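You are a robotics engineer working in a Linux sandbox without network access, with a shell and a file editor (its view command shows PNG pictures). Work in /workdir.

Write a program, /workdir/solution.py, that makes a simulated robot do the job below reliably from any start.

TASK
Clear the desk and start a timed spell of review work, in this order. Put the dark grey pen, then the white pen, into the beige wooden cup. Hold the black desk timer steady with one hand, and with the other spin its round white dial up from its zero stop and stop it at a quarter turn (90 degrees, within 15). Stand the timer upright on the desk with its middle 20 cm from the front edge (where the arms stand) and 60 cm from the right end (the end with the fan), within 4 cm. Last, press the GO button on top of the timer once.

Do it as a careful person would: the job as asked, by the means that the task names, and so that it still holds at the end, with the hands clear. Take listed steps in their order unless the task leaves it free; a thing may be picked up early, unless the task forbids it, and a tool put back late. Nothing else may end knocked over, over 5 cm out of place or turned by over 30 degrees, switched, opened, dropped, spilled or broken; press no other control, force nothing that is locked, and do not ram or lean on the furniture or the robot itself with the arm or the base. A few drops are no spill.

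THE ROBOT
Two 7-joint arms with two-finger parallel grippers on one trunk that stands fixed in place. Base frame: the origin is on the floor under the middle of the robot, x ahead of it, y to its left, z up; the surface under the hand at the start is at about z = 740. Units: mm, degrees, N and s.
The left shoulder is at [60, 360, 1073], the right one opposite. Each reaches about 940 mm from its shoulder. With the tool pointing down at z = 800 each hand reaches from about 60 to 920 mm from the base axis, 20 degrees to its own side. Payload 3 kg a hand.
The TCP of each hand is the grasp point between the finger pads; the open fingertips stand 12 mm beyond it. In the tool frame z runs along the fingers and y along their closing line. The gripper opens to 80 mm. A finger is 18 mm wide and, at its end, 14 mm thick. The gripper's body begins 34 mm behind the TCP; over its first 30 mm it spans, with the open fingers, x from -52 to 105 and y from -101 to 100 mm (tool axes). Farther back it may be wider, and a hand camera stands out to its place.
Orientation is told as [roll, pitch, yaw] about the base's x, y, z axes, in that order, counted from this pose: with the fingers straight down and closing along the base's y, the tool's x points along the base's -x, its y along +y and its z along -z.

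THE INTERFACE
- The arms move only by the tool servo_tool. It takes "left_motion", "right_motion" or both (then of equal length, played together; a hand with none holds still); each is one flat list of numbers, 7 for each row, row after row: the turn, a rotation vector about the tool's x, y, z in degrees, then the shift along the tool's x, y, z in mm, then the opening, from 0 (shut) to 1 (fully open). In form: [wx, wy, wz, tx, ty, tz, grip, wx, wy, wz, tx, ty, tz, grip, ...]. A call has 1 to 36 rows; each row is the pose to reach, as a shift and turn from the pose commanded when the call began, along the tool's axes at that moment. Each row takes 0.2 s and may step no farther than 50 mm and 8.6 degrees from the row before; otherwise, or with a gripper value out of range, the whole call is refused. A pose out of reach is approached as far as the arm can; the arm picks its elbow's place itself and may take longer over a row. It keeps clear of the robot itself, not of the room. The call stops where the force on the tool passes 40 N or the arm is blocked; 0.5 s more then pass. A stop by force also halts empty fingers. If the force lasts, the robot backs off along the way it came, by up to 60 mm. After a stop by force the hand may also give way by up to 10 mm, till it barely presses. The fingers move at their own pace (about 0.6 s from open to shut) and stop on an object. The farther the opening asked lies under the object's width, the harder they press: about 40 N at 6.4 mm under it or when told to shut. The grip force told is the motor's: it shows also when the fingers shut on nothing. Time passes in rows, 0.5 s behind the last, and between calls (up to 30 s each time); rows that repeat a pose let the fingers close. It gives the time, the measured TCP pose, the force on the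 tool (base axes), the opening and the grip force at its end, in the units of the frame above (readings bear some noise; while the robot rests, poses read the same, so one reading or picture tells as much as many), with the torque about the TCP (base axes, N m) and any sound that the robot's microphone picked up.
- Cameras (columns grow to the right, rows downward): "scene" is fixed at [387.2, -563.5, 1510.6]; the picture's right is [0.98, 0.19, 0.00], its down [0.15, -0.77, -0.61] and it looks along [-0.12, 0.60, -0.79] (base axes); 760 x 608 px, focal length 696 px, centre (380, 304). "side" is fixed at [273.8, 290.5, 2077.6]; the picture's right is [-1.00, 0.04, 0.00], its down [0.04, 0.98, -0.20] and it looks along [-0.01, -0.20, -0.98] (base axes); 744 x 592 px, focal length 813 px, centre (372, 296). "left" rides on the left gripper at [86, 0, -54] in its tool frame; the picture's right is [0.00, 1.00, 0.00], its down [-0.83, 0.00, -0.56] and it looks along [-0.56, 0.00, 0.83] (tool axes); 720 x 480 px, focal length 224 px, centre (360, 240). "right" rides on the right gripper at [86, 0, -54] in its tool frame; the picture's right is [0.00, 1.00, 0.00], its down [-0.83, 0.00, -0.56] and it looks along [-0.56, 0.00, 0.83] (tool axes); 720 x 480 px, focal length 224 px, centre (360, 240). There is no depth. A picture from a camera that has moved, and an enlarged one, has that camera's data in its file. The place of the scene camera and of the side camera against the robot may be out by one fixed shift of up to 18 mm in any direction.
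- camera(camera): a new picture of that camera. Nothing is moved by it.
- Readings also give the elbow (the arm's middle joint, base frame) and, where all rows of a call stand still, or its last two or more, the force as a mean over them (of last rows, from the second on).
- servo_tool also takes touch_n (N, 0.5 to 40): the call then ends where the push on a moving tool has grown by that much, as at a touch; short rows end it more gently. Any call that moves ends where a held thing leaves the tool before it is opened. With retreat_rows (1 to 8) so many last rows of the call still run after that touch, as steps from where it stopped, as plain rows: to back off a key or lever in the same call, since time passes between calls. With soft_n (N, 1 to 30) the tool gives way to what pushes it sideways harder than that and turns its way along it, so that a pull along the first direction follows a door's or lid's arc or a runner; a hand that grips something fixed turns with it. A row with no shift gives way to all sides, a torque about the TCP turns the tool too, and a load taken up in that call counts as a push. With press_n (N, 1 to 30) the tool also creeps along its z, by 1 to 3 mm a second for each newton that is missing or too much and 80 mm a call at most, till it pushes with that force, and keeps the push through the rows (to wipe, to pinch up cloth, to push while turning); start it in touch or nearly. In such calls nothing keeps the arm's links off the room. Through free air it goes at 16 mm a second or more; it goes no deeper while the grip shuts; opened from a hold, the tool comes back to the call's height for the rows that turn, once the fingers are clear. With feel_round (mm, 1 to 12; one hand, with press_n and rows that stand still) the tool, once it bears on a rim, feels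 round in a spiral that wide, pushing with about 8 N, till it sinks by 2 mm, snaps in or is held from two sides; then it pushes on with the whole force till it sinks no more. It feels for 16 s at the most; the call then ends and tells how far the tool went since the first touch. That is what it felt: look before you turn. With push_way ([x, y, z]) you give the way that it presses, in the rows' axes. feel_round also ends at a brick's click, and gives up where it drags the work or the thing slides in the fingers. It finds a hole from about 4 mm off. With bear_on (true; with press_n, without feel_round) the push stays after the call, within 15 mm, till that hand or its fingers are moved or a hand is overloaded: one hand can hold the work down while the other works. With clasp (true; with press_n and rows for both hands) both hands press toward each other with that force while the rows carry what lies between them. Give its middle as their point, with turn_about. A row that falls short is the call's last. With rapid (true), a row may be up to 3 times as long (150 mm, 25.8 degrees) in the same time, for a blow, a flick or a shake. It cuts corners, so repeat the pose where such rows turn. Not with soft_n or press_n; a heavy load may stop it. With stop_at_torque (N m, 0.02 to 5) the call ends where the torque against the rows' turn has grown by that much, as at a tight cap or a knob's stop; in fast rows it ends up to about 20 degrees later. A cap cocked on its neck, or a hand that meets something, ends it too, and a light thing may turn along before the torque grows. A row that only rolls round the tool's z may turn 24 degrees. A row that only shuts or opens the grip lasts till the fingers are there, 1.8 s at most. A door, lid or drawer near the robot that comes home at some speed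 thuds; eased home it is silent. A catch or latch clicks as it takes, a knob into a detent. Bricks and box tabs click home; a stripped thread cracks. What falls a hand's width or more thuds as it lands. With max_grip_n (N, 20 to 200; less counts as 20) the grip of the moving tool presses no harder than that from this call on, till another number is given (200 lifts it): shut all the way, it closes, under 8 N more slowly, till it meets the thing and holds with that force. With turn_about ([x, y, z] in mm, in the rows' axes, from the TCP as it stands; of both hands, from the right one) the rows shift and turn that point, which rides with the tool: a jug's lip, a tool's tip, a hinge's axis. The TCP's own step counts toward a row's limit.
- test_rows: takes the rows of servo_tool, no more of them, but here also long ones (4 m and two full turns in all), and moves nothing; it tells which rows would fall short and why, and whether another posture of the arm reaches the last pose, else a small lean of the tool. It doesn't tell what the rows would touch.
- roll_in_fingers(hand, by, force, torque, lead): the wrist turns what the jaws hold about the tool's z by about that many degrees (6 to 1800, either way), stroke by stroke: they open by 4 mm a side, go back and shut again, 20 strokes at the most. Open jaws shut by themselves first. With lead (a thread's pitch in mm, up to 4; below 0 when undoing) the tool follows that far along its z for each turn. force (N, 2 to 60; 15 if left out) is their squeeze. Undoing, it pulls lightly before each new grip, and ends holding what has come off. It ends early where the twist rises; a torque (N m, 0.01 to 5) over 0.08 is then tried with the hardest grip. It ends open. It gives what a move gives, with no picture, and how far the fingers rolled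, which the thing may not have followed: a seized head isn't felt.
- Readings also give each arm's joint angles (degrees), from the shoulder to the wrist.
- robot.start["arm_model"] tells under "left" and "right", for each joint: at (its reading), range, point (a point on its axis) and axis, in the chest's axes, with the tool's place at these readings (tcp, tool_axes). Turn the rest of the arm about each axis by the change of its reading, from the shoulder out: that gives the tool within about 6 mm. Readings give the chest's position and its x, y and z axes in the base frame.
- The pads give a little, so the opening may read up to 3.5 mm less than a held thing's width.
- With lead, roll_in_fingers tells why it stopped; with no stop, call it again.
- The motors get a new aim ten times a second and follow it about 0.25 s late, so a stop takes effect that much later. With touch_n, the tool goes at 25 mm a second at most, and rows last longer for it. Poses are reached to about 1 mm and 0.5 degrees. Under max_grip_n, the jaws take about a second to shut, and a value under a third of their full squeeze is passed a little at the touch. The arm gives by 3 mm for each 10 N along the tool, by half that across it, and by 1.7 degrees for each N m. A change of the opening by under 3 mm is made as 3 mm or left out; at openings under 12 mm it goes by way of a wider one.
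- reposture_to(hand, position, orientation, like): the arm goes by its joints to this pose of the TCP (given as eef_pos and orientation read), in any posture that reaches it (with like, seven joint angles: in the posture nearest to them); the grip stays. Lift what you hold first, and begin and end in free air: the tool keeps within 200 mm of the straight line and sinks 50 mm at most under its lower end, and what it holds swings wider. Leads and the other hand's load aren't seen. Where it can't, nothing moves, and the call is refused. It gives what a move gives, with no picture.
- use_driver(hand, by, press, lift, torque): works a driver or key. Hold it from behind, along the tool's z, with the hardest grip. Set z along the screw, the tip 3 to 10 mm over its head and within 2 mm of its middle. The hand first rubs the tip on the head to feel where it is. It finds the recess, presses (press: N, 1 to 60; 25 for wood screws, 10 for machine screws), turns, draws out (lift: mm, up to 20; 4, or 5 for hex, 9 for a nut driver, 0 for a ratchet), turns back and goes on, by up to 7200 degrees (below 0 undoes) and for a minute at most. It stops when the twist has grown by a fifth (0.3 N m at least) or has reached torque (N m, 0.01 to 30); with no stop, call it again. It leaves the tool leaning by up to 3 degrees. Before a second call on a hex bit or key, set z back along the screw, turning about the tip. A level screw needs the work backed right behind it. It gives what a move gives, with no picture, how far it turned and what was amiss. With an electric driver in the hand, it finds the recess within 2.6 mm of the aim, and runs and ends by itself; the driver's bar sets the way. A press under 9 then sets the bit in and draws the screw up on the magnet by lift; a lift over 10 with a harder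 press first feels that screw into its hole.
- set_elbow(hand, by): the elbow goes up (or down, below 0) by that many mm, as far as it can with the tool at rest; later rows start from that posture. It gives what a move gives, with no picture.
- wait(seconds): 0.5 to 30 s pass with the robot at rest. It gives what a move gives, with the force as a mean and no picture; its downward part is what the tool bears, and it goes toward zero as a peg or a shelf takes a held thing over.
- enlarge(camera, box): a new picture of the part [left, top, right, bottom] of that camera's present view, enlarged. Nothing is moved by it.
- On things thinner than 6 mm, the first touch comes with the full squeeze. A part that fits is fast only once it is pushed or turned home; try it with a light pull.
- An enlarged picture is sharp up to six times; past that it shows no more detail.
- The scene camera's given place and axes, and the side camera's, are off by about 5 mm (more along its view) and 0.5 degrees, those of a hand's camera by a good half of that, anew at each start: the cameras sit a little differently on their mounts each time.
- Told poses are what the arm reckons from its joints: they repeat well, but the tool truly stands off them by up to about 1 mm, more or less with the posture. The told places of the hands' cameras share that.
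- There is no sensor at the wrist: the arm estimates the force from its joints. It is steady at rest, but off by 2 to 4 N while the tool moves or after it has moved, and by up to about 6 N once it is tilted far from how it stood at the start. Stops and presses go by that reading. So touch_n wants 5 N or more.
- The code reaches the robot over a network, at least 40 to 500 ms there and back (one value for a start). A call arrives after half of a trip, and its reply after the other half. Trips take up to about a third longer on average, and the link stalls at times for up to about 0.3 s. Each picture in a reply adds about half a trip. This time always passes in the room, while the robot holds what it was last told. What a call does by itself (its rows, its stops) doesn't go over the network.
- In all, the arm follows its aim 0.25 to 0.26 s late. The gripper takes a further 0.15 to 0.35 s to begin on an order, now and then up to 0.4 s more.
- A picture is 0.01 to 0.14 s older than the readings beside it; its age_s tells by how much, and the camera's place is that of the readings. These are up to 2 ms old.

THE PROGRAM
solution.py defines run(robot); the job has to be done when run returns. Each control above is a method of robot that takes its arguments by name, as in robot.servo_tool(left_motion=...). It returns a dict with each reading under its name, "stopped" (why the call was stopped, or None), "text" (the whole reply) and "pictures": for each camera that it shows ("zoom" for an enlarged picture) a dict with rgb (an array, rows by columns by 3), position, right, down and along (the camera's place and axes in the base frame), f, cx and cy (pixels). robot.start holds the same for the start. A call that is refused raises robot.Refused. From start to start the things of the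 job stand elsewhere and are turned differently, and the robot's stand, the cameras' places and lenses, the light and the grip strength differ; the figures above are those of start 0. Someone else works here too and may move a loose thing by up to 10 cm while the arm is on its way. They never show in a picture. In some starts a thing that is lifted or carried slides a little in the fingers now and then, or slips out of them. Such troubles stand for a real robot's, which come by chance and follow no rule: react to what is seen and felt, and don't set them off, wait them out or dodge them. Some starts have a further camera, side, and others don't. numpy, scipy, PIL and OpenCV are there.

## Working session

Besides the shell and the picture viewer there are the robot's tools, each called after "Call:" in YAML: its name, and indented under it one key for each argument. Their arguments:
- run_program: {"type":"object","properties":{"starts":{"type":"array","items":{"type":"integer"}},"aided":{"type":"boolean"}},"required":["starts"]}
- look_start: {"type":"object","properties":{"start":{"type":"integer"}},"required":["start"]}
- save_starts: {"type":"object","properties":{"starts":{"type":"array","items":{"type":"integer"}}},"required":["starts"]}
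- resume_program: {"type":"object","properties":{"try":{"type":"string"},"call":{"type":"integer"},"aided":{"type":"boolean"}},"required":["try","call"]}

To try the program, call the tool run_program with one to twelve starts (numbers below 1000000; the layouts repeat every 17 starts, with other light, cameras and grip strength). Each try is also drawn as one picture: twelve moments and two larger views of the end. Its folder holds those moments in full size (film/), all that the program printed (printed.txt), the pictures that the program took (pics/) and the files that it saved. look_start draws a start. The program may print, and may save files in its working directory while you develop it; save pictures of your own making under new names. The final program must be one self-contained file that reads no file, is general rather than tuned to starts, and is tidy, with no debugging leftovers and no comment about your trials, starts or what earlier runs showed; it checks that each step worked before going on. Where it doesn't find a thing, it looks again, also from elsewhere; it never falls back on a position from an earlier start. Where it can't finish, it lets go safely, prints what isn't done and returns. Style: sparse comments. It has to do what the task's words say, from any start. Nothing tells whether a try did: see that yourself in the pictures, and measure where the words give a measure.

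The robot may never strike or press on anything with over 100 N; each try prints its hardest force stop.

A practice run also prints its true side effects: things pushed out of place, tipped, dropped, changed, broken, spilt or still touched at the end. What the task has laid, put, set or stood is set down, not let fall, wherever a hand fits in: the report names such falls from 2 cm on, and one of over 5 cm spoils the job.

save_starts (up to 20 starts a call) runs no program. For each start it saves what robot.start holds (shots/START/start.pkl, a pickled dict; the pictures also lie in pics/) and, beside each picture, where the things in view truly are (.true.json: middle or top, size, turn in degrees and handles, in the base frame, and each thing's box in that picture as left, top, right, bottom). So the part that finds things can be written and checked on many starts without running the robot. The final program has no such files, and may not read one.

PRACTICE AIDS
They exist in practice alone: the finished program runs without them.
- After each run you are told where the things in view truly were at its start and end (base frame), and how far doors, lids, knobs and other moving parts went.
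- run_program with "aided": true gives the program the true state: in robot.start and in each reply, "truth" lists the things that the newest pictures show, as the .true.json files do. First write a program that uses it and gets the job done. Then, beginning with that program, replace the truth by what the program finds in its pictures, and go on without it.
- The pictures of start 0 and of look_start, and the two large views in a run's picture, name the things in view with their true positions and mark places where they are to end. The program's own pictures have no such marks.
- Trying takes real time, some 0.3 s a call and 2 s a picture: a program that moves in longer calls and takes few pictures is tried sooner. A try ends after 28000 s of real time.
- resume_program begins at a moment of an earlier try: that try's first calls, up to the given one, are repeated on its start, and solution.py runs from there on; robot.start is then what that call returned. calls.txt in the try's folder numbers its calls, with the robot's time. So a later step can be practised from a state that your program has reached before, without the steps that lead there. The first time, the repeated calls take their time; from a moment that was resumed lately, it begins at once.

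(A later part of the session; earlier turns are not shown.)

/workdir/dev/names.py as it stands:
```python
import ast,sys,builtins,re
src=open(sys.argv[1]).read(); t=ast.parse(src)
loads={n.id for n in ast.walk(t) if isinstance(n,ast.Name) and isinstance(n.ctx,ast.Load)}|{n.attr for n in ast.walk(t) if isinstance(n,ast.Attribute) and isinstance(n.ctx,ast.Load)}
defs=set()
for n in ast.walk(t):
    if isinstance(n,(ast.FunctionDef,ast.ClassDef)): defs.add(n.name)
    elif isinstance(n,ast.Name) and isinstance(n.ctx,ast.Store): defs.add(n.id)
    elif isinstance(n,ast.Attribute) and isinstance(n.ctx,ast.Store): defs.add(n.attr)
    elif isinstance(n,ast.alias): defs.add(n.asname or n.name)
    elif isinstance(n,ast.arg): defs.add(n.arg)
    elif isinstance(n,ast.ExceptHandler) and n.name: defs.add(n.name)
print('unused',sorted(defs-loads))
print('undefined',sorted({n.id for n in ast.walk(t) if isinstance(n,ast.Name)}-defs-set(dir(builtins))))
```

Call:
run_program:
  starts: [121,25,207,124,125,126,127,128]
  aided: true

```text
start 121: the program ran to its end; ended at 301 s after 130 calls; force stops 0; side effects: none; picture: runs/040_start121/film.png
truly, at the start (base frame, mm): pen middle [417.0, 186.0, 744.0], turned -4.0 degrees; wooden pen cup middle [379.0, -327.0, 782.0], turned 125.0 degrees; pen middle [339.0, -224.0, 745.0], turned 27.0 degrees; desk timer middle [379.0, 95.0, 782.0], turned 104.0 degrees; timer dial middle [413.0, 75.0, 784.0], turned to 0.0 degrees (shut 0.0, open 300.0); desk front strip top [370.0, 250.0, 740.0], turned -90.0 degrees; timer start button middle [372.0, 124.0, 823.0], slid to -0.0 (shut 0.0, open 2.0); right arrow key middle [674.0, 260.0, 746.0], slid to -0.0 (shut 0.0, open 1.0); right shift key middle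 [693.0, 261.0, 747.0], slid to -0.0 (shut 0.0, open 1.0); left mouse button middle [755.0, 160.0, 771.0], slid to -0.0 (shut 0.0, open 1.0); up arrow key middle [691.0, 283.0, 747.0], slid to -0.0 (shut 0.0, open 1.0); computer mouse middle [725.0, 156.0, 758.0], turned -77.0 degrees; enter key middle [712.0, 268.0, 748.0], slid to -0.0 (shut 0.0, open 1.0); quote key middle [709.0, 294.0, 748.0], slid to -0.0 (shut 0.0, open 1.0); hash key middle [731.0, 263.0, 749.0], slid to -0.0 (shut 0.0, open 1.0); right mouse button middle [760.0, 139.0, 763.0], slid to -0.0 (shut 0.0, open 1.0)
truly, at the end (base frame, mm): pen middle [370.0, -328.0, 804.0], turned -160.0 degrees; wooden pen cup middle [379.0, -327.0, 782.0], turned 125.0 degrees; pen middle [376.0, -341.0, 801.0], turned -171.0 degrees; desk timer middle [433.0, -49.0, 782.0], turned 40.0 degrees; timer dial middle [429.0, -88.0, 784.0], turned to 88.0 degrees (shut 0.0, open 300.0); desk front strip top [370.0, 250.0, 740.0], turned -90.0 degrees; timer start button middle [456.0, -29.0, 823.0], slid to -0.0 (shut 0.0, open 2.0); rubber stamp middle [620.0, -380.0, 779.0], turned -85.0 degrees
truly, parts that move: timer dial turns from 0 (shut) to 300 (open) degrees: 0 at the start, 0 to 88 on the way, 88 at the end; timer start button slides from 0 (shut) to 2 (open) mm: -0 at the start, -0 to 1.2 on the way, -0 at the end; right arrow key slides from 0 (shut) to 1 (open) mm: -0 at the start, -0 to -0 on the way, -0 at the end; right shift key slides from 0 (shut) to 1 (open) mm: -0 at the start, -0 to -0 on the way, -0 at the end; left mouse button slides from 0 (shut) to 1 (open) mm: -0 at the start, -0 to -0 on the way, -0 at the end; up arrow key slides from 0 (shut) to 1 (open) mm: -0 at the start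, -0 to -0 on the way, -0 at the end; enter key slides from 0 (shut) to 1 (open) mm: -0 at the start, -0 to -0 on the way, -0 at the end; quote key slides from 0 (shut) to 1 (open) mm: -0 at the start, -0 to -0 on the way, -0 at the end
Done.

start 25: the program ran to its end; ended at 261 s after 128 calls; force stops 0; side effects: none; picture: runs/040_start25/film.png
truly, at the start (base frame, mm): pen middle [418.0, 339.0, 744.0], turned -170.0 degrees; wooden pen cup middle [429.0, -288.0, 782.0], turned -165.0 degrees; pen middle [349.0, 25.0, 745.0], turned 100.0 degrees; desk timer middle [375.0, -127.0, 782.0], turned 80.0 degrees; timer dial middle [398.0, -159.0, 784.0], turned to 0.0 degrees (shut 0.0, open 300.0); desk front strip top [370.0, 250.0, 740.0], turned -90.0 degrees; timer start button middle [380.0, -97.0, 823.0], slid to -0.0 (shut 0.0, open 2.0); left mouse button middle [755.0, 160.0, 771.0], slid to -0.0 (shut 0.0, open 1.0); rubber stamp middle [620.0, -380.0, 779.0], turned -85.0 degrees; computer mouse middle [725.0, 156.0, 758.0], turned -77.0 degrees; right arrow key middle [674.0, 260.0, 746.0], slid to -0.0 (shut 0.0, open 1.0); right mouse button middle [760.0, 139.0, 763.0], slid to -0.0 (shut 0.0, open 1.0); right shift key middle [693.0, 262.0, 747.0], slid to -0.0 (shut 0.0, open 1.0); down arrow key middle [672.0, 281.0, 746.0], slid to -0.0 (shut 0.0, open 1.0); up arrow key middle [691.0, 283.0, 747.0], slid to -0.0 (shut 0.0, open 1.0); enter key middle [712.0, 268.0, 748.0], slid to -0.0 (shut 0.0, open 1.0)
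truly, at the end (base frame, mm): pen middle [423.0, -298.0, 807.0], turned 32.0 degrees; wooden pen cup middle [429.0, -288.0, 782.0], turned -165.0 degrees; pen middle [422.0, -287.0, 799.0], turned -149.0 degrees; desk timer middle [445.0, -53.0, 782.0], turned 40.0 degrees; timer dial middle [442.0, -93.0, 784.0], turned to 89.3 degrees (shut 0.0, open 300.0); desk front strip top [370.0, 250.0, 740.0], turned -90.0 degrees; timer start button middle [468.0, -34.0, 823.0], slid to -0.0 (shut 0.0, open 2.0); rubber stamp middle [620.0, -380.0, 779.0], turned -85.0 degrees
truly, parts that move: timer dial turns from 0 (shut) to 300 (open) degrees: 0 at the start, 0 to 89.3 on the way, 89.3 at the end; timer start button slides from 0 (shut) to 2 (open) mm: -0 at the start, -0 to 1.4 on the way, -0 at the end; left mouse button slides from 0 (shut) to 1 (open) mm: -0 at the start, -0 to -0 on the way, -0 at the end; right arrow key slides from 0 (shut) to 1 (open) mm: -0 at the start, -0 to -0 on the way, -0 at the end; right mouse button slides from 0 (shut) to 1 (open) mm: -0 at the start, -0 to -0 on the way, -0 at the end; right shift key slides from 0 (shut) to 1 (open) mm: -0 at the start, -0 to -0 on the way, -0 at the end; down arrow key slides from 0 (shut) to 1 (open) mm: -0 at the start, -0 to -0 on the way, -0 at the end; up arrow key slides from 0 (shut) to 1 (open) mm: -0 at the start, -0 to -0 on the way, -0 at the end
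Done.

start 207: the program ran to its end; ended at 273 s after 143 calls; force stops 0; side effects: none; picture: runs/040_start207/film.png
truly, at the start (base frame, mm): pen middle [364.0, 432.0, 744.0], turned 96.0 degrees; wooden pen cup middle [517.0, -235.0, 782.0], turned -148.0 degrees; pen middle [333.0, -154.0, 745.0], turned -123.0 degrees; desk timer middle [476.0, 54.0, 782.0], turned 67.0 degrees; timer dial middle [491.0, 17.0, 784.0], turned to 0.0 degrees (shut 0.0, open 300.0); desk front strip top [420.0, 250.0, 740.0], turned -90.0 degrees; timer start button middle [488.0, 82.0, 823.0], slid to -0.0 (shut 0.0, open 2.0); right arrow key middle [724.0, 260.0, 746.0], slid to -0.0 (shut 0.0, open 1.0); right shift key middle [743.0, 261.0, 747.0], slid to -0.0 (shut 0.0, open 1.0); up arrow key middle [741.0, 283.0, 747.0], slid to -0.0 (shut 0.0, open 1.0)
truly, at the end (base frame, mm): pen middle [507.0, -238.0, 805.0], turned -140.0 degrees; wooden pen cup middle [517.0, -235.0, 782.0], turned -148.0 degrees; pen middle [511.0, -250.0, 805.0], turned 21.0 degrees; desk timer middle [492.0, -47.0, 782.0], turned 40.0 degrees; timer dial middle [489.0, -86.0, 784.0], turned to 89.1 degrees (shut 0.0, open 300.0); desk front strip top [420.0, 250.0, 740.0], turned -90.0 degrees; timer start button middle [515.0, -28.0, 823.0], slid to -0.0 (shut 0.0, open 2.0); rubber stamp middle [670.0, -380.0, 779.0], turned -85.0 degrees
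truly, parts that move: timer dial turns from 0 (shut) to 300 (open) degrees: 0 at the start, 0 to 89.1 on the way, 89.1 at the end; timer start button slides from 0 (shut) to 2 (open) mm: -0 at the start, -0 to 1.3 on the way, -0 at the end; right arrow key slides from 0 (shut) to 1 (open) mm: -0 at the start, -0 to -0 on the way, -0 at the end; right shift key slides from 0 (shut) to 1 (open) mm: -0 at the start, -0 to -0 on the way, -0 at the end; up arrow key slides from 0 (shut) to 1 (open) mm: -0 at the start, -0 to -0 on the way, -0 at the end; control key slides from 0 (shut) to 1 (open) mm: -0 at the start, -0 to -0 on the way, -0 at the end; left shift key slides from 0 (shut) to 1 (open) mm: -0 at the start, -0 to -0 on the way, -0 at the end; letter z key slides from 0 (shut) to 1 (open) mm: -0 at the start, -0 to -0 on the way, -0 at the end
Setback: the dark grey pen is not where it was.
Done.

start 124: the program ran to its end; ended at 268 s after 126 calls; force stops 0; side effects: none; picture: runs/040_start124/film.png
truly, at the start (base frame, mm): pen middle [547.0, 253.0, 744.0], turned 109.0 degrees; wooden pen cup middle [446.0, -281.0, 782.0], turned -171.0 degrees; pen middle [385.0, 31.0, 745.0], turned -139.0 degrees; desk timer middle [509.0, 81.0, 782.0], turned -43.0 degrees; timer dial middle [469.0, 79.0, 784.0], turned to 0.0 degrees (shut 0.0, open 300.0); desk front strip top [420.0, 250.0, 740.0], turned -90.0 degrees; timer start button middle [531.0, 61.0, 823.0], slid to -0.0 (shut 0.0, open 2.0); rubber stamp middle [670.0, -380.0, 779.0], turned -85.0 degrees; right arrow key middle [724.0, 260.0, 746.0], slid to -0.0 (shut 0.0, open 1.0); down arrow key middle [722.0, 281.0, 746.0], slid to -0.0 (shut 0.0, open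 1.0); right shift key middle [743.0, 261.0, 747.0], slid to -0.0 (shut 0.0, open 1.0); up arrow key middle [741.0, 283.0, 747.0], slid to -0.0 (shut 0.0, open 1.0); note sheet middle [702.0, 369.0, 749.0], its own corners [[685.0, 261.0, 743.0], [803.0, 326.0, 752.0], [719.0, 477.0, 752.0], [602.0, 411.0, 741.0]], 100% lying open; booklet middle [693.0, 382.0, 747.0], its own corners [[689.0, 256.0, 743.0], [696.0, 260.0, 745.0], [584.0, 438.0, 740.0], [578.0, 434.0, 740.0]], 52% lying open; enter key middle [762.0, 268.0, 748.0], slid to -0.0 (shut 0.0, open 1.0); quote key middle [759.0, 294.0, 748.0], slid to -0.0 (shut 0.0, open 1.0)
truly, at the end (base frame, mm): pen middle [437.0, -285.0, 804.0], turned -139.0 degrees; wooden pen cup middle [446.0, -281.0, 782.0], turned -171.0 degrees; pen middle [440.0, -297.0, 805.0], turned -154.0 degrees; desk timer middle [487.0, -52.0, 782.0], turned 40.0 degrees; timer dial middle [484.0, -92.0, 784.0], turned to 89.5 degrees (shut 0.0, open 300.0); desk front strip top [420.0, 250.0, 740.0], turned -90.0 degrees; timer start button middle [510.0, -33.0, 823.0], slid to -0.0 (shut 0.0, open 2.0)
truly, parts that move: timer dial turns from 0 (shut) to 300 (open) degrees: 0 at the start, 0 to 89.5 on the way, 89.5 at the end; timer start button slides from 0 (shut) to 2 (open) mm: -0 at the start, -0 to 1.3 on the way, -0 at the end; right arrow key slides from 0 (shut) to 1 (open) mm: -0 at the start, -0 to -0 on the way, -0 at the end; down arrow key slides from 0 (shut) to 1 (open) mm: -0 at the start, -0 to -0 on the way, -0 at the end; right shift key slides from 0 (shut) to 1 (open) mm: -0 at the start, -0 to -0 on the way, -0 at the end; up arrow key slides from 0 (shut) to 1 (open) mm: -0 at the start, -0 to -0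 on the way, -0 at the end; enter key slides from 0 (shut) to 1 (open) mm: -0 at the start, -0 to -0 on the way, -0 at the end; quote key slides from 0 (shut) to 1 (open) mm: -0 at the start, -0 to -0 on the way, -0 at the end
Done.

start 125: the program ran to its end; ended at 239 s after 126 calls; force stops 0; side effects: none; picture: runs/040_start125/film.png
truly, at the start (base frame, mm): pen middle [406.0, 200.0, 744.0], turned 152.0 degrees; wooden pen cup middle [458.0, -176.0, 782.0], turned -90.0 degrees; pen middle [337.0, -337.0, 745.0], turned -52.0 degrees; desk timer middle [519.0, -61.0, 782.0], turned 83.0 degrees; timer dial middle [544.0, -92.0, 784.0], turned to 0.0 degrees (shut 0.0, open 300.0); desk front strip top [420.0, 250.0, 740.0], turned -90.0 degrees; timer start button middle [522.0, -31.0, 823.0], slid to -0.0 (shut 0.0, open 2.0); right arrow key middle [724.0, 260.0, 746.0], slid to -0.0 (shut 0.0, open 1.0); computer mouse middle [775.0, 156.0, 758.0], turned -77.0 degrees; down arrow key middle [722.0, 281.0, 746.0], slid to -0.0 (shut 0.0, open 1.0); right shift key middle [743.0, 261.0, 747.0], slid to -0.0 (shut 0.0, open 1.0); left mouse button middle [805.0, 160.0, 771.0], slid to -0.0 (shut 0.0, open 1.0); up arrow key middle [741.0, 283.0, 747.0], slid to -0.0 (shut 0.0, open 1.0); right mouse button middle [810.0, 139.0, 763.0], slid to -0.0 (shut 0.0, open 1.0); enter key middle [762.0, 268.0, 748.0], slid to -0.0 (shut 0.0, open 1.0); scroll wheel middle [813.0, 148.0, 762.0], turned to 0.0 degrees (shut 0.0, open 360.0)
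truly, at the end (base frame, mm): pen middle [460.0, -194.0, 812.0], turned 111.0 degrees; wooden pen cup middle [458.0, -176.0, 782.0], turned -90.0 degrees; pen middle [454.0, -180.0, 799.0], turned -115.0 degrees; desk timer middle [492.0, -50.0, 782.0], turned 40.0 degrees; timer dial middle [488.0, -89.0, 784.0], turned to 89.0 degrees (shut 0.0, open 300.0); desk front strip top [420.0, 250.0, 740.0], turned -90.0 degrees; timer start button middle [515.0, -30.0, 823.0], slid to -0.0 (shut 0.0, open 2.0)
truly, parts that move: timer dial turns from 0 (shut) to 300 (open) degrees: 0 at the start, 0 to 89.1 on the way, 89 at the end; timer start button slides from 0 (shut) to 2 (open) mm: -0 at the start, -0 to 1.3 on the way, -0 at the end; right arrow key slides from 0 (shut) to 1 (open) mm: -0 at the start, -0 to -0 on the way, -0 at the end; down arrow key slides from 0 (shut) to 1 (open) mm: -0 at the start, -0 to -0 on the way, -0 at the end; right shift key slides from 0 (shut) to 1 (open) mm: -0 at the start, -0 to -0 on the way, -0 at the end; left mouse button slides from 0 (shut) to 1 (open) mm: -0 at the start, -0 to -0 on the way, -0 at the end; up arrow key slides from 0 (shut) to 1 (open) mm: -0 at the start, -0 to -0 on the way, -0 at the end; right mouse button slides from 0 (shut) to 1 (open) mm: -0 at the start, -0 to -0 on the way, -0 at the end
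Done.

start 126: the program ran to its end; ended at 344 s after 170 calls; force stops 0; side effects: none; picture: runs/040_start126/film.png
truly, at the start (base frame, mm): pen middle [428.0, 318.0, 744.0], turned 88.0 degrees; wooden pen cup middle [538.0, -280.0, 782.0], turned -3.0 degrees; pen middle [383.0, -307.0, 745.0], turned -94.0 degrees; desk timer middle [515.0, -76.0, 782.0], turned -20.0 degrees; timer dial middle [479.0, -93.0, 784.0], turned to 0.0 degrees (shut 0.0, open 300.0); desk front strip top [420.0, 250.0, 740.0], turned -90.0 degrees; timer start button middle [543.0, -86.0, 823.0], slid to -0.0 (shut 0.0, open 2.0); rubber stamp middle [670.0, -380.0, 779.0], turned -85.0 degrees; computer mouse middle [775.0, 156.0, 758.0], turned -77.0 degrees; left mouse button middle [805.0, 160.0, 771.0], slid to -0.0 (shut 0.0, open 1.0); right arrow key middle [724.0, 260.0, 746.0], slid to -0.0 (shut 0.0, open 1.0); right mouse button middle [810.0, 139.0, 763.0], slid to -0.0 (shut 0.0, open 1.0); scroll wheel middle [813.0, 148.0, 762.0], turned to 0.0 degrees (shut 0.0, open 360.0); right shift key middle [743.0, 262.0, 747.0], slid to -0.0 (shut 0.0, open 1.0); index card middle [640.0, -540.0, 740.0], turned -6.0 degrees; up arrow key middle [741.0, 283.0, 747.0], slid to -0.0 (shut 0.0, open 1.0)
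truly, at the end (base frame, mm): pen middle [543.0, -271.0, 804.0], turned 43.0 degrees; wooden pen cup middle [538.0, -280.0, 782.0], turned -3.0 degrees; pen middle [554.0, -276.0, 804.0], turned 55.0 degrees; desk timer middle [490.0, -45.0, 782.0], turned 40.0 degrees; timer dial middle [486.0, -85.0, 784.0], turned to 88.7 degrees (shut 0.0, open 300.0); desk front strip top [420.0, 250.0, 740.0], turned -90.0 degrees; timer start button middle [513.0, -26.0, 823.0], slid to -0.0 (shut 0.0, open 2.0)
truly, parts that move: timer dial turns from 0 (shut) to 300 (open) degrees: 0 at the start, 0 to 88.7 on the way, 88.7 at the end; timer start button slides from 0 (shut) to 2 (open) mm: -0 at the start, -0 to 1.3 on the way, -0 at the end; left mouse button slides from 0 (shut) to 1 (open) mm: -0 at the start, -0 to -0 on the way, -0 at the end; right arrow key slides from 0 (shut) to 1 (open) mm: -0 at the start, -0 to -0 on the way, -0 at the end; right mouse button slides from 0 (shut) to 1 (open) mm: -0 at the start, -0 to -0 on the way, -0 at the end; scroll wheel turns from 0 (shut) to 360 (open) degrees: 0 at the start, 0 to 0 on the way, 0 at the end; right shift key slides from 0 (shut) to 1 (open) mm: -0 at the start, -0 to -0 on the way, -0 at the end; up arrow key slides from 0 (shut) to 1 (open) mm: -0 at the start, -0 to -0 on the way, -0 at the end
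Setback: it slipped out of the fingers.
Setback: the white pen is not where it was.
Done.

start 127: the program ran to its end; ended at 271 s after 137 calls; force stops 0; side effects: none; picture: runs/040_start127/film.png
truly, at the start (base frame, mm): pen middle [418.0, 339.0, 744.0], turned -170.0 degrees; wooden pen cup middle [429.0, -288.0, 782.0], turned -165.0 degrees; pen middle [349.0, 25.0, 745.0], turned 100.0 degrees; desk timer middle [375.0, -127.0, 782.0], turned 80.0 degrees; timer dial middle [398.0, -159.0, 784.0], turned to 0.0 degrees (shut 0.0, open 300.0); desk front strip top [370.0, 250.0, 740.0], turned -90.0 degrees; timer start button middle [380.0, -97.0, 823.0], slid to -0.0 (shut 0.0, open 2.0); rubber stamp middle [620.0, -380.0, 779.0], turned -85.0 degrees; left mouse button middle [755.0, 160.0, 771.0], slid to -0.0 (shut 0.0, open 1.0); computer mouse middle [725.0, 156.0, 758.0], turned -77.0 degrees; right arrow key middle [674.0, 260.0, 746.0], slid to -0.0 (shut 0.0, open 1.0); right shift key middle [693.0, 262.0, 747.0], slid to -0.0 (shut 0.0, open 1.0); right mouse button middle [760.0, 139.0, 763.0], slid to -0.0 (shut 0.0, open 1.0); down arrow key middle [672.0, 281.0, 746.0], slid to -0.0 (shut 0.0, open 1.0); up arrow key middle [691.0, 283.0, 747.0], slid to -0.0 (shut 0.0, open 1.0); enter key middle [712.0, 268.0, 748.0], slid to -0.0 (shut 0.0, open 1.0)
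truly, at the end (base frame, mm): pen middle [416.0, -301.0, 812.0], turned 46.0 degrees; wooden pen cup middle [429.0, -288.0, 782.0], turned -165.0 degrees; pen middle [415.0, -290.0, 805.0], turned 36.0 degrees; desk timer middle [441.0, -49.0, 782.0], turned 40.0 degrees; timer dial middle [437.0, -89.0, 784.0], turned to 89.4 degrees (shut 0.0, open 300.0); desk front strip top [370.0, 250.0, 740.0], turned -90.0 degrees; timer start button middle [464.0, -30.0, 823.0], slid to -0.0 (shut 0.0, open 2.0); rubber stamp middle [620.0, -380.0, 779.0], turned -85.0 degrees
truly, parts that move: timer dial turns from 0 (shut) to 300 (open) degrees: 0 at the start, 0 to 89.4 on the way, 89.4 at the end; timer start button slides from 0 (shut) to 2 (open) mm: -0 at the start, -0 to 1.3 on the way, -0 at the end; left mouse button slides from 0 (shut) to 1 (open) mm: -0 at the start, -0 to -0 on the way, -0 at the end; right arrow key slides from 0 (shut) to 1 (open) mm: -0 at the start, -0 to -0 on the way, -0 at the end; right shift key slides from 0 (shut) to 1 (open) mm: -0 at the start, -0 to -0 on the way, -0 at the end; right mouse button slides from 0 (shut) to 1 (open) mm: -0 at the start, -0 to -0 on the way, -0 at the end; down arrow key slides from 0 (shut) to 1 (open) mm: -0 at the start, -0 to -0 on the way, -0 at the end; up arrow key slides from 0 (shut) to 1 (open) mm: -0 at the start, -0 to -0 on the way, -0 at the end
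Setback: the white pen is not where it was.
Done.

start 128: the program ran to its end; ended at 295 s after 126 calls; force stops 0; side effects: none; picture: runs/040_start128/film.png
truly, at the start (base frame, mm): pen middle [408.0, 218.0, 744.0], turned 13.0 degrees; wooden pen cup middle [363.0, -58.0, 782.0], turned 114.0 degrees; pen middle [342.0, -226.0, 745.0], turned -121.0 degrees; desk timer middle [438.0, 319.0, 782.0], turned -129.0 degrees; timer dial middle [434.0, 358.0, 784.0], turned to 0.0 degrees (shut 0.0, open 300.0); desk front strip top [420.0, 250.0, 740.0], turned -90.0 degrees; timer start button middle [419.0, 296.0, 823.0], slid to -0.0 (shut 0.0, open 2.0); left mouse button middle [805.0, 160.0, 771.0], slid to -0.0 (shut 0.0, open 1.0); computer mouse middle [775.0, 156.0, 758.0], turned -77.0 degrees; right mouse button middle [810.0, 139.0, 763.0], slid to -0.0 (shut 0.0, open 1.0); booklet middle [693.0, 382.0, 747.0], its own corners [[689.0, 256.0, 743.0], [696.0, 260.0, 745.0], [584.0, 438.0, 740.0], [578.0, 434.0, 740.0]], 52% lying open; scroll wheel middle [813.0, 148.0, 762.0], turned to 0.0 degrees (shut 0.0, open 360.0); control key middle [702.0, 510.0, 746.0], slid to -0.0 (shut 0.0, open 1.0); note sheet middle [702.0, 369.0, 749.0], its own corners [[685.0, 261.0, 743.0], [803.0, 326.0, 752.0], [719.0, 477.0, 752.0], [602.0, 411.0, 741.0]], 100% lying open; right arrow key middle [724.0, 260.0, 746.0], slid to -0.0 (shut 0.0, open 1.0)
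truly, at the end (base frame, mm): pen middle [356.0, -42.0, 811.0], turned -68.0 degrees; wooden pen cup middle [363.0, -58.0, 782.0], turned 114.0 degrees; pen middle [348.0, -49.0, 806.0], turned -74.0 degrees; desk timer middle [489.0, -48.0, 782.0], turned 20.0 degrees; timer dial middle [472.0, -84.0, 784.0], turned to 88.6 degrees (shut 0.0, open 300.0); desk front strip top [420.0, 250.0, 740.0], turned -90.0 degrees; timer start button middle [517.0, -37.0, 823.0], slid to -0.0 (shut 0.0, open 2.0)
truly, parts that move: timer dial turns from 0 (shut) to 300 (open) degrees: 0 at the start, 0 to 89.1 on the way, 88.6 at the end; timer start button slides from 0 (shut) to 2 (open) mm: -0 at the start, -0 to 1.3 on the way, -0 at the end; left mouse button slides from 0 (shut) to 1 (open) mm: -0 at the start, -0 to -0 on the way, -0 at the end; right mouse button slides from 0 (shut) to 1 (open) mm: -0 at the start, -0 to -0 on the way, -0 at the end; scroll wheel turns from 0 (shut) to 360 (open) degrees: 0 at the start, 0 to 0 on the way, 0 at the end; control key slides from 0 (shut) to 1 (open) mm: -0 at the start, -0 to -0 on the way, -0 at the end; right arrow key slides from 0 (shut) to 1 (open) mm: -0 at the start, -0 to -0 on the way, -0 at the end; right shift key slides from 0 (shut) to 1 (open) mm: -0 at the start, -0 to -0 on the way, -0 at the end
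Done.
```

```bash
cd /workdir/dev; cat final.sh; sh final.sh; wc -l ../solution.py; awk 'length>120' ../solution.py | head; cp ../solution.py final_v2.py; ls ../runs | tail -5
```

```text
#!/bin/sh
cd /workdir/dev; sh build.sh a_head.py b_arm.py c_vision.py d_job.py
python3 -c "s=open('../solution.py').read().rstrip()+'\n'; open('../solution.py','w').write(s)"; python3 names.py ../solution.py; wc -l ../solution.py
unused ['_', '__init__', 'crest', 'foreign', 'run', 'whole']
undefined []
1429 ../solution.py
1429 ../solution.py
040_start126
040_start127
040_start128
040_start207
040_start25
```

```bash
cd /workdir; cat sumlog.py; python3 sumlog.py runs/040_* 2>&1 | head -80
```

```text
import sys,re,glob,numpy as np
S={}
for run in sys.argv[1:]:
    L=open(run+'/log.txt').read().replace('array','').splitlines()
    for k,l in enumerate(L):
        w=l.split()
        if len(w)<2: continue
        if w[1] in('TROUBLE','STOP','HEARD') or w[1]=='>' and w[2] in('reposture','free_pen','move_timer_from'):
            if w[1]=='TROUBLE' and 'slipped' not in l and 'no longer' not in l: print(run[5:],'   ',re.sub(' +',' ',L[k-1])[:110])
            print(run[5:],re.sub(' +',' ',l)[:120]); continue
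        if w[1][0]=='q' and re.match(r'-?\d\.\d\d$',w[3]): S.setdefault(w[2],[]).append((float(w[3]),run[5:],w[1]))
        if w[1][0]=='q' and w[2]=='fit_lying_pen': S.setdefault('pen'+w[3],[]).append((float(w[4]),run[5:],w[1]))
        if w[1][0]=='q' and w[2]=='dial_angle' and len(w)>4 and w[3]!='None': S.setdefault('dialerr',[]).append((-abs(round((float(w[3])-float(w[4])+180)%360-180,1)),run[5:],w[1]))
for k,v in S.items():
    v.sort()
    if k.startswith('pen'): print(k,[a for a,_,_ in v if 0.2<a<0.7])
    else: print(k,len(v),'med',v[len(v)//2][0],'low',' '.join('%s(%s %s)'%(a,b[9:],c) for a,b,c in v[:3]))
040_start121 269.4 > reposture left 
040_start121 285.4 HEARD click 10
040_start124 252.9 HEARD click 10
040_start125 225.1 HEARD click 10
040_start126 31.0 STOP servo_tool stopped in row 17 (left hand): the held thing left the tool; the comma None [([547.3, -21.1, 979.8]
040_start126 31.0 HEARD thud None
040_start126 36.2 TROUBLE insert_pen it slipped out of the fingers [([547.3, -21.1, 979.8]), ([ 340.2, -720.2, 1140.5])] [0.0, 80.0] 
040_start126 38.1 TROUBLE lay_pen_down the pen is no longer in the fingers [([547.3, -21.1, 979.8]), ([ 340.3, -720.2, 1140.3])] [0.0
040_start126 119.7 > reposture right 
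040_start126     138.9 q29 fit_lying_pen 122.0 0.04 [ 382.6 -300.5] -93 
040_start126 138.9 TROUBLE take_pen the white pen is not where it was [([ 337.7, 719.9, 1140.3]), ([ 385.6, -272.1, 780.4])] [79.6, 2
040_start126 329.9 HEARD click 10
040_start127     78.3 q18 fit_lying_pen 122.0 0.03 [347.1 16. ] 100 
040_start127 78.3 TROUBLE take_pen the white pen is not where it was [([ 339.9, 719.8, 1140.9]), ([343.4, 62. , 781. ])] [80.0, 27.8]
040_start127 258.7 HEARD click 10
040_start128 279.1 HEARD click 10
040_start207     19.7 q7 fit_lying_pen 135.0 -0.25 [370.6 422.2] 97 
040_start207 19.7 TROUBLE take_pen the dark grey pen is not where it was [([361. , 473. , 780.5]), ([ 340.1, -719.5, 1140.4])] [27.8,
040_start207 260.2 HEARD click 10
040_start25 247.2 HEARD click 10
find_timer 44 med 0.71 low 0.59(125 q52) 0.59(25 q2) 0.6(125 q46)
find_cup 44 med 0.75 low 0.6(125 q16) 0.62(125 q31) 0.69(125 q2)
pen135.0 [0.25, 0.33, 0.4, 0.6, 0.67]
pen122.0 [0.28, 0.29, 0.29, 0.29, 0.29, 0.3, 0.3, 0.3, 0.36, 0.37, 0.39, 0.39, 0.39, 0.4, 0.4, 0.41, 0.41, 0.42, 0.42, 0.52, 0.53, 0.54, 0.58, 0.59]
fit_held_pen 62 med 0.55 low 0.29(128 q22) 0.38(124 q22) 0.43(207 q29)
fit_cup 64 med 0.46 low 0.28(124 q13) 0.3(25 q15) 0.31(128 q27)
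fit_pen_in_cup 16 med 0.46 low 0.25(128 q14) 0.33(125 q14) 0.34(124 q27)
fit_timer 48 med 0.77 low 0.44(125 q34) 0.52(128 q50) 0.55(207 q39)
fit_held_timer 48 med 0.74 low 0.59(127 q41) 0.6(25 q37) 0.61(127 q37)
fit_dial 64 med 0.79 low 0.55(126 q57) 0.57(124 q40) 0.57(126 q57)
dialerr 24 med -1.5 low -2.9(128 q48) -2.5(121 q47) -2.4(207 q53)
```

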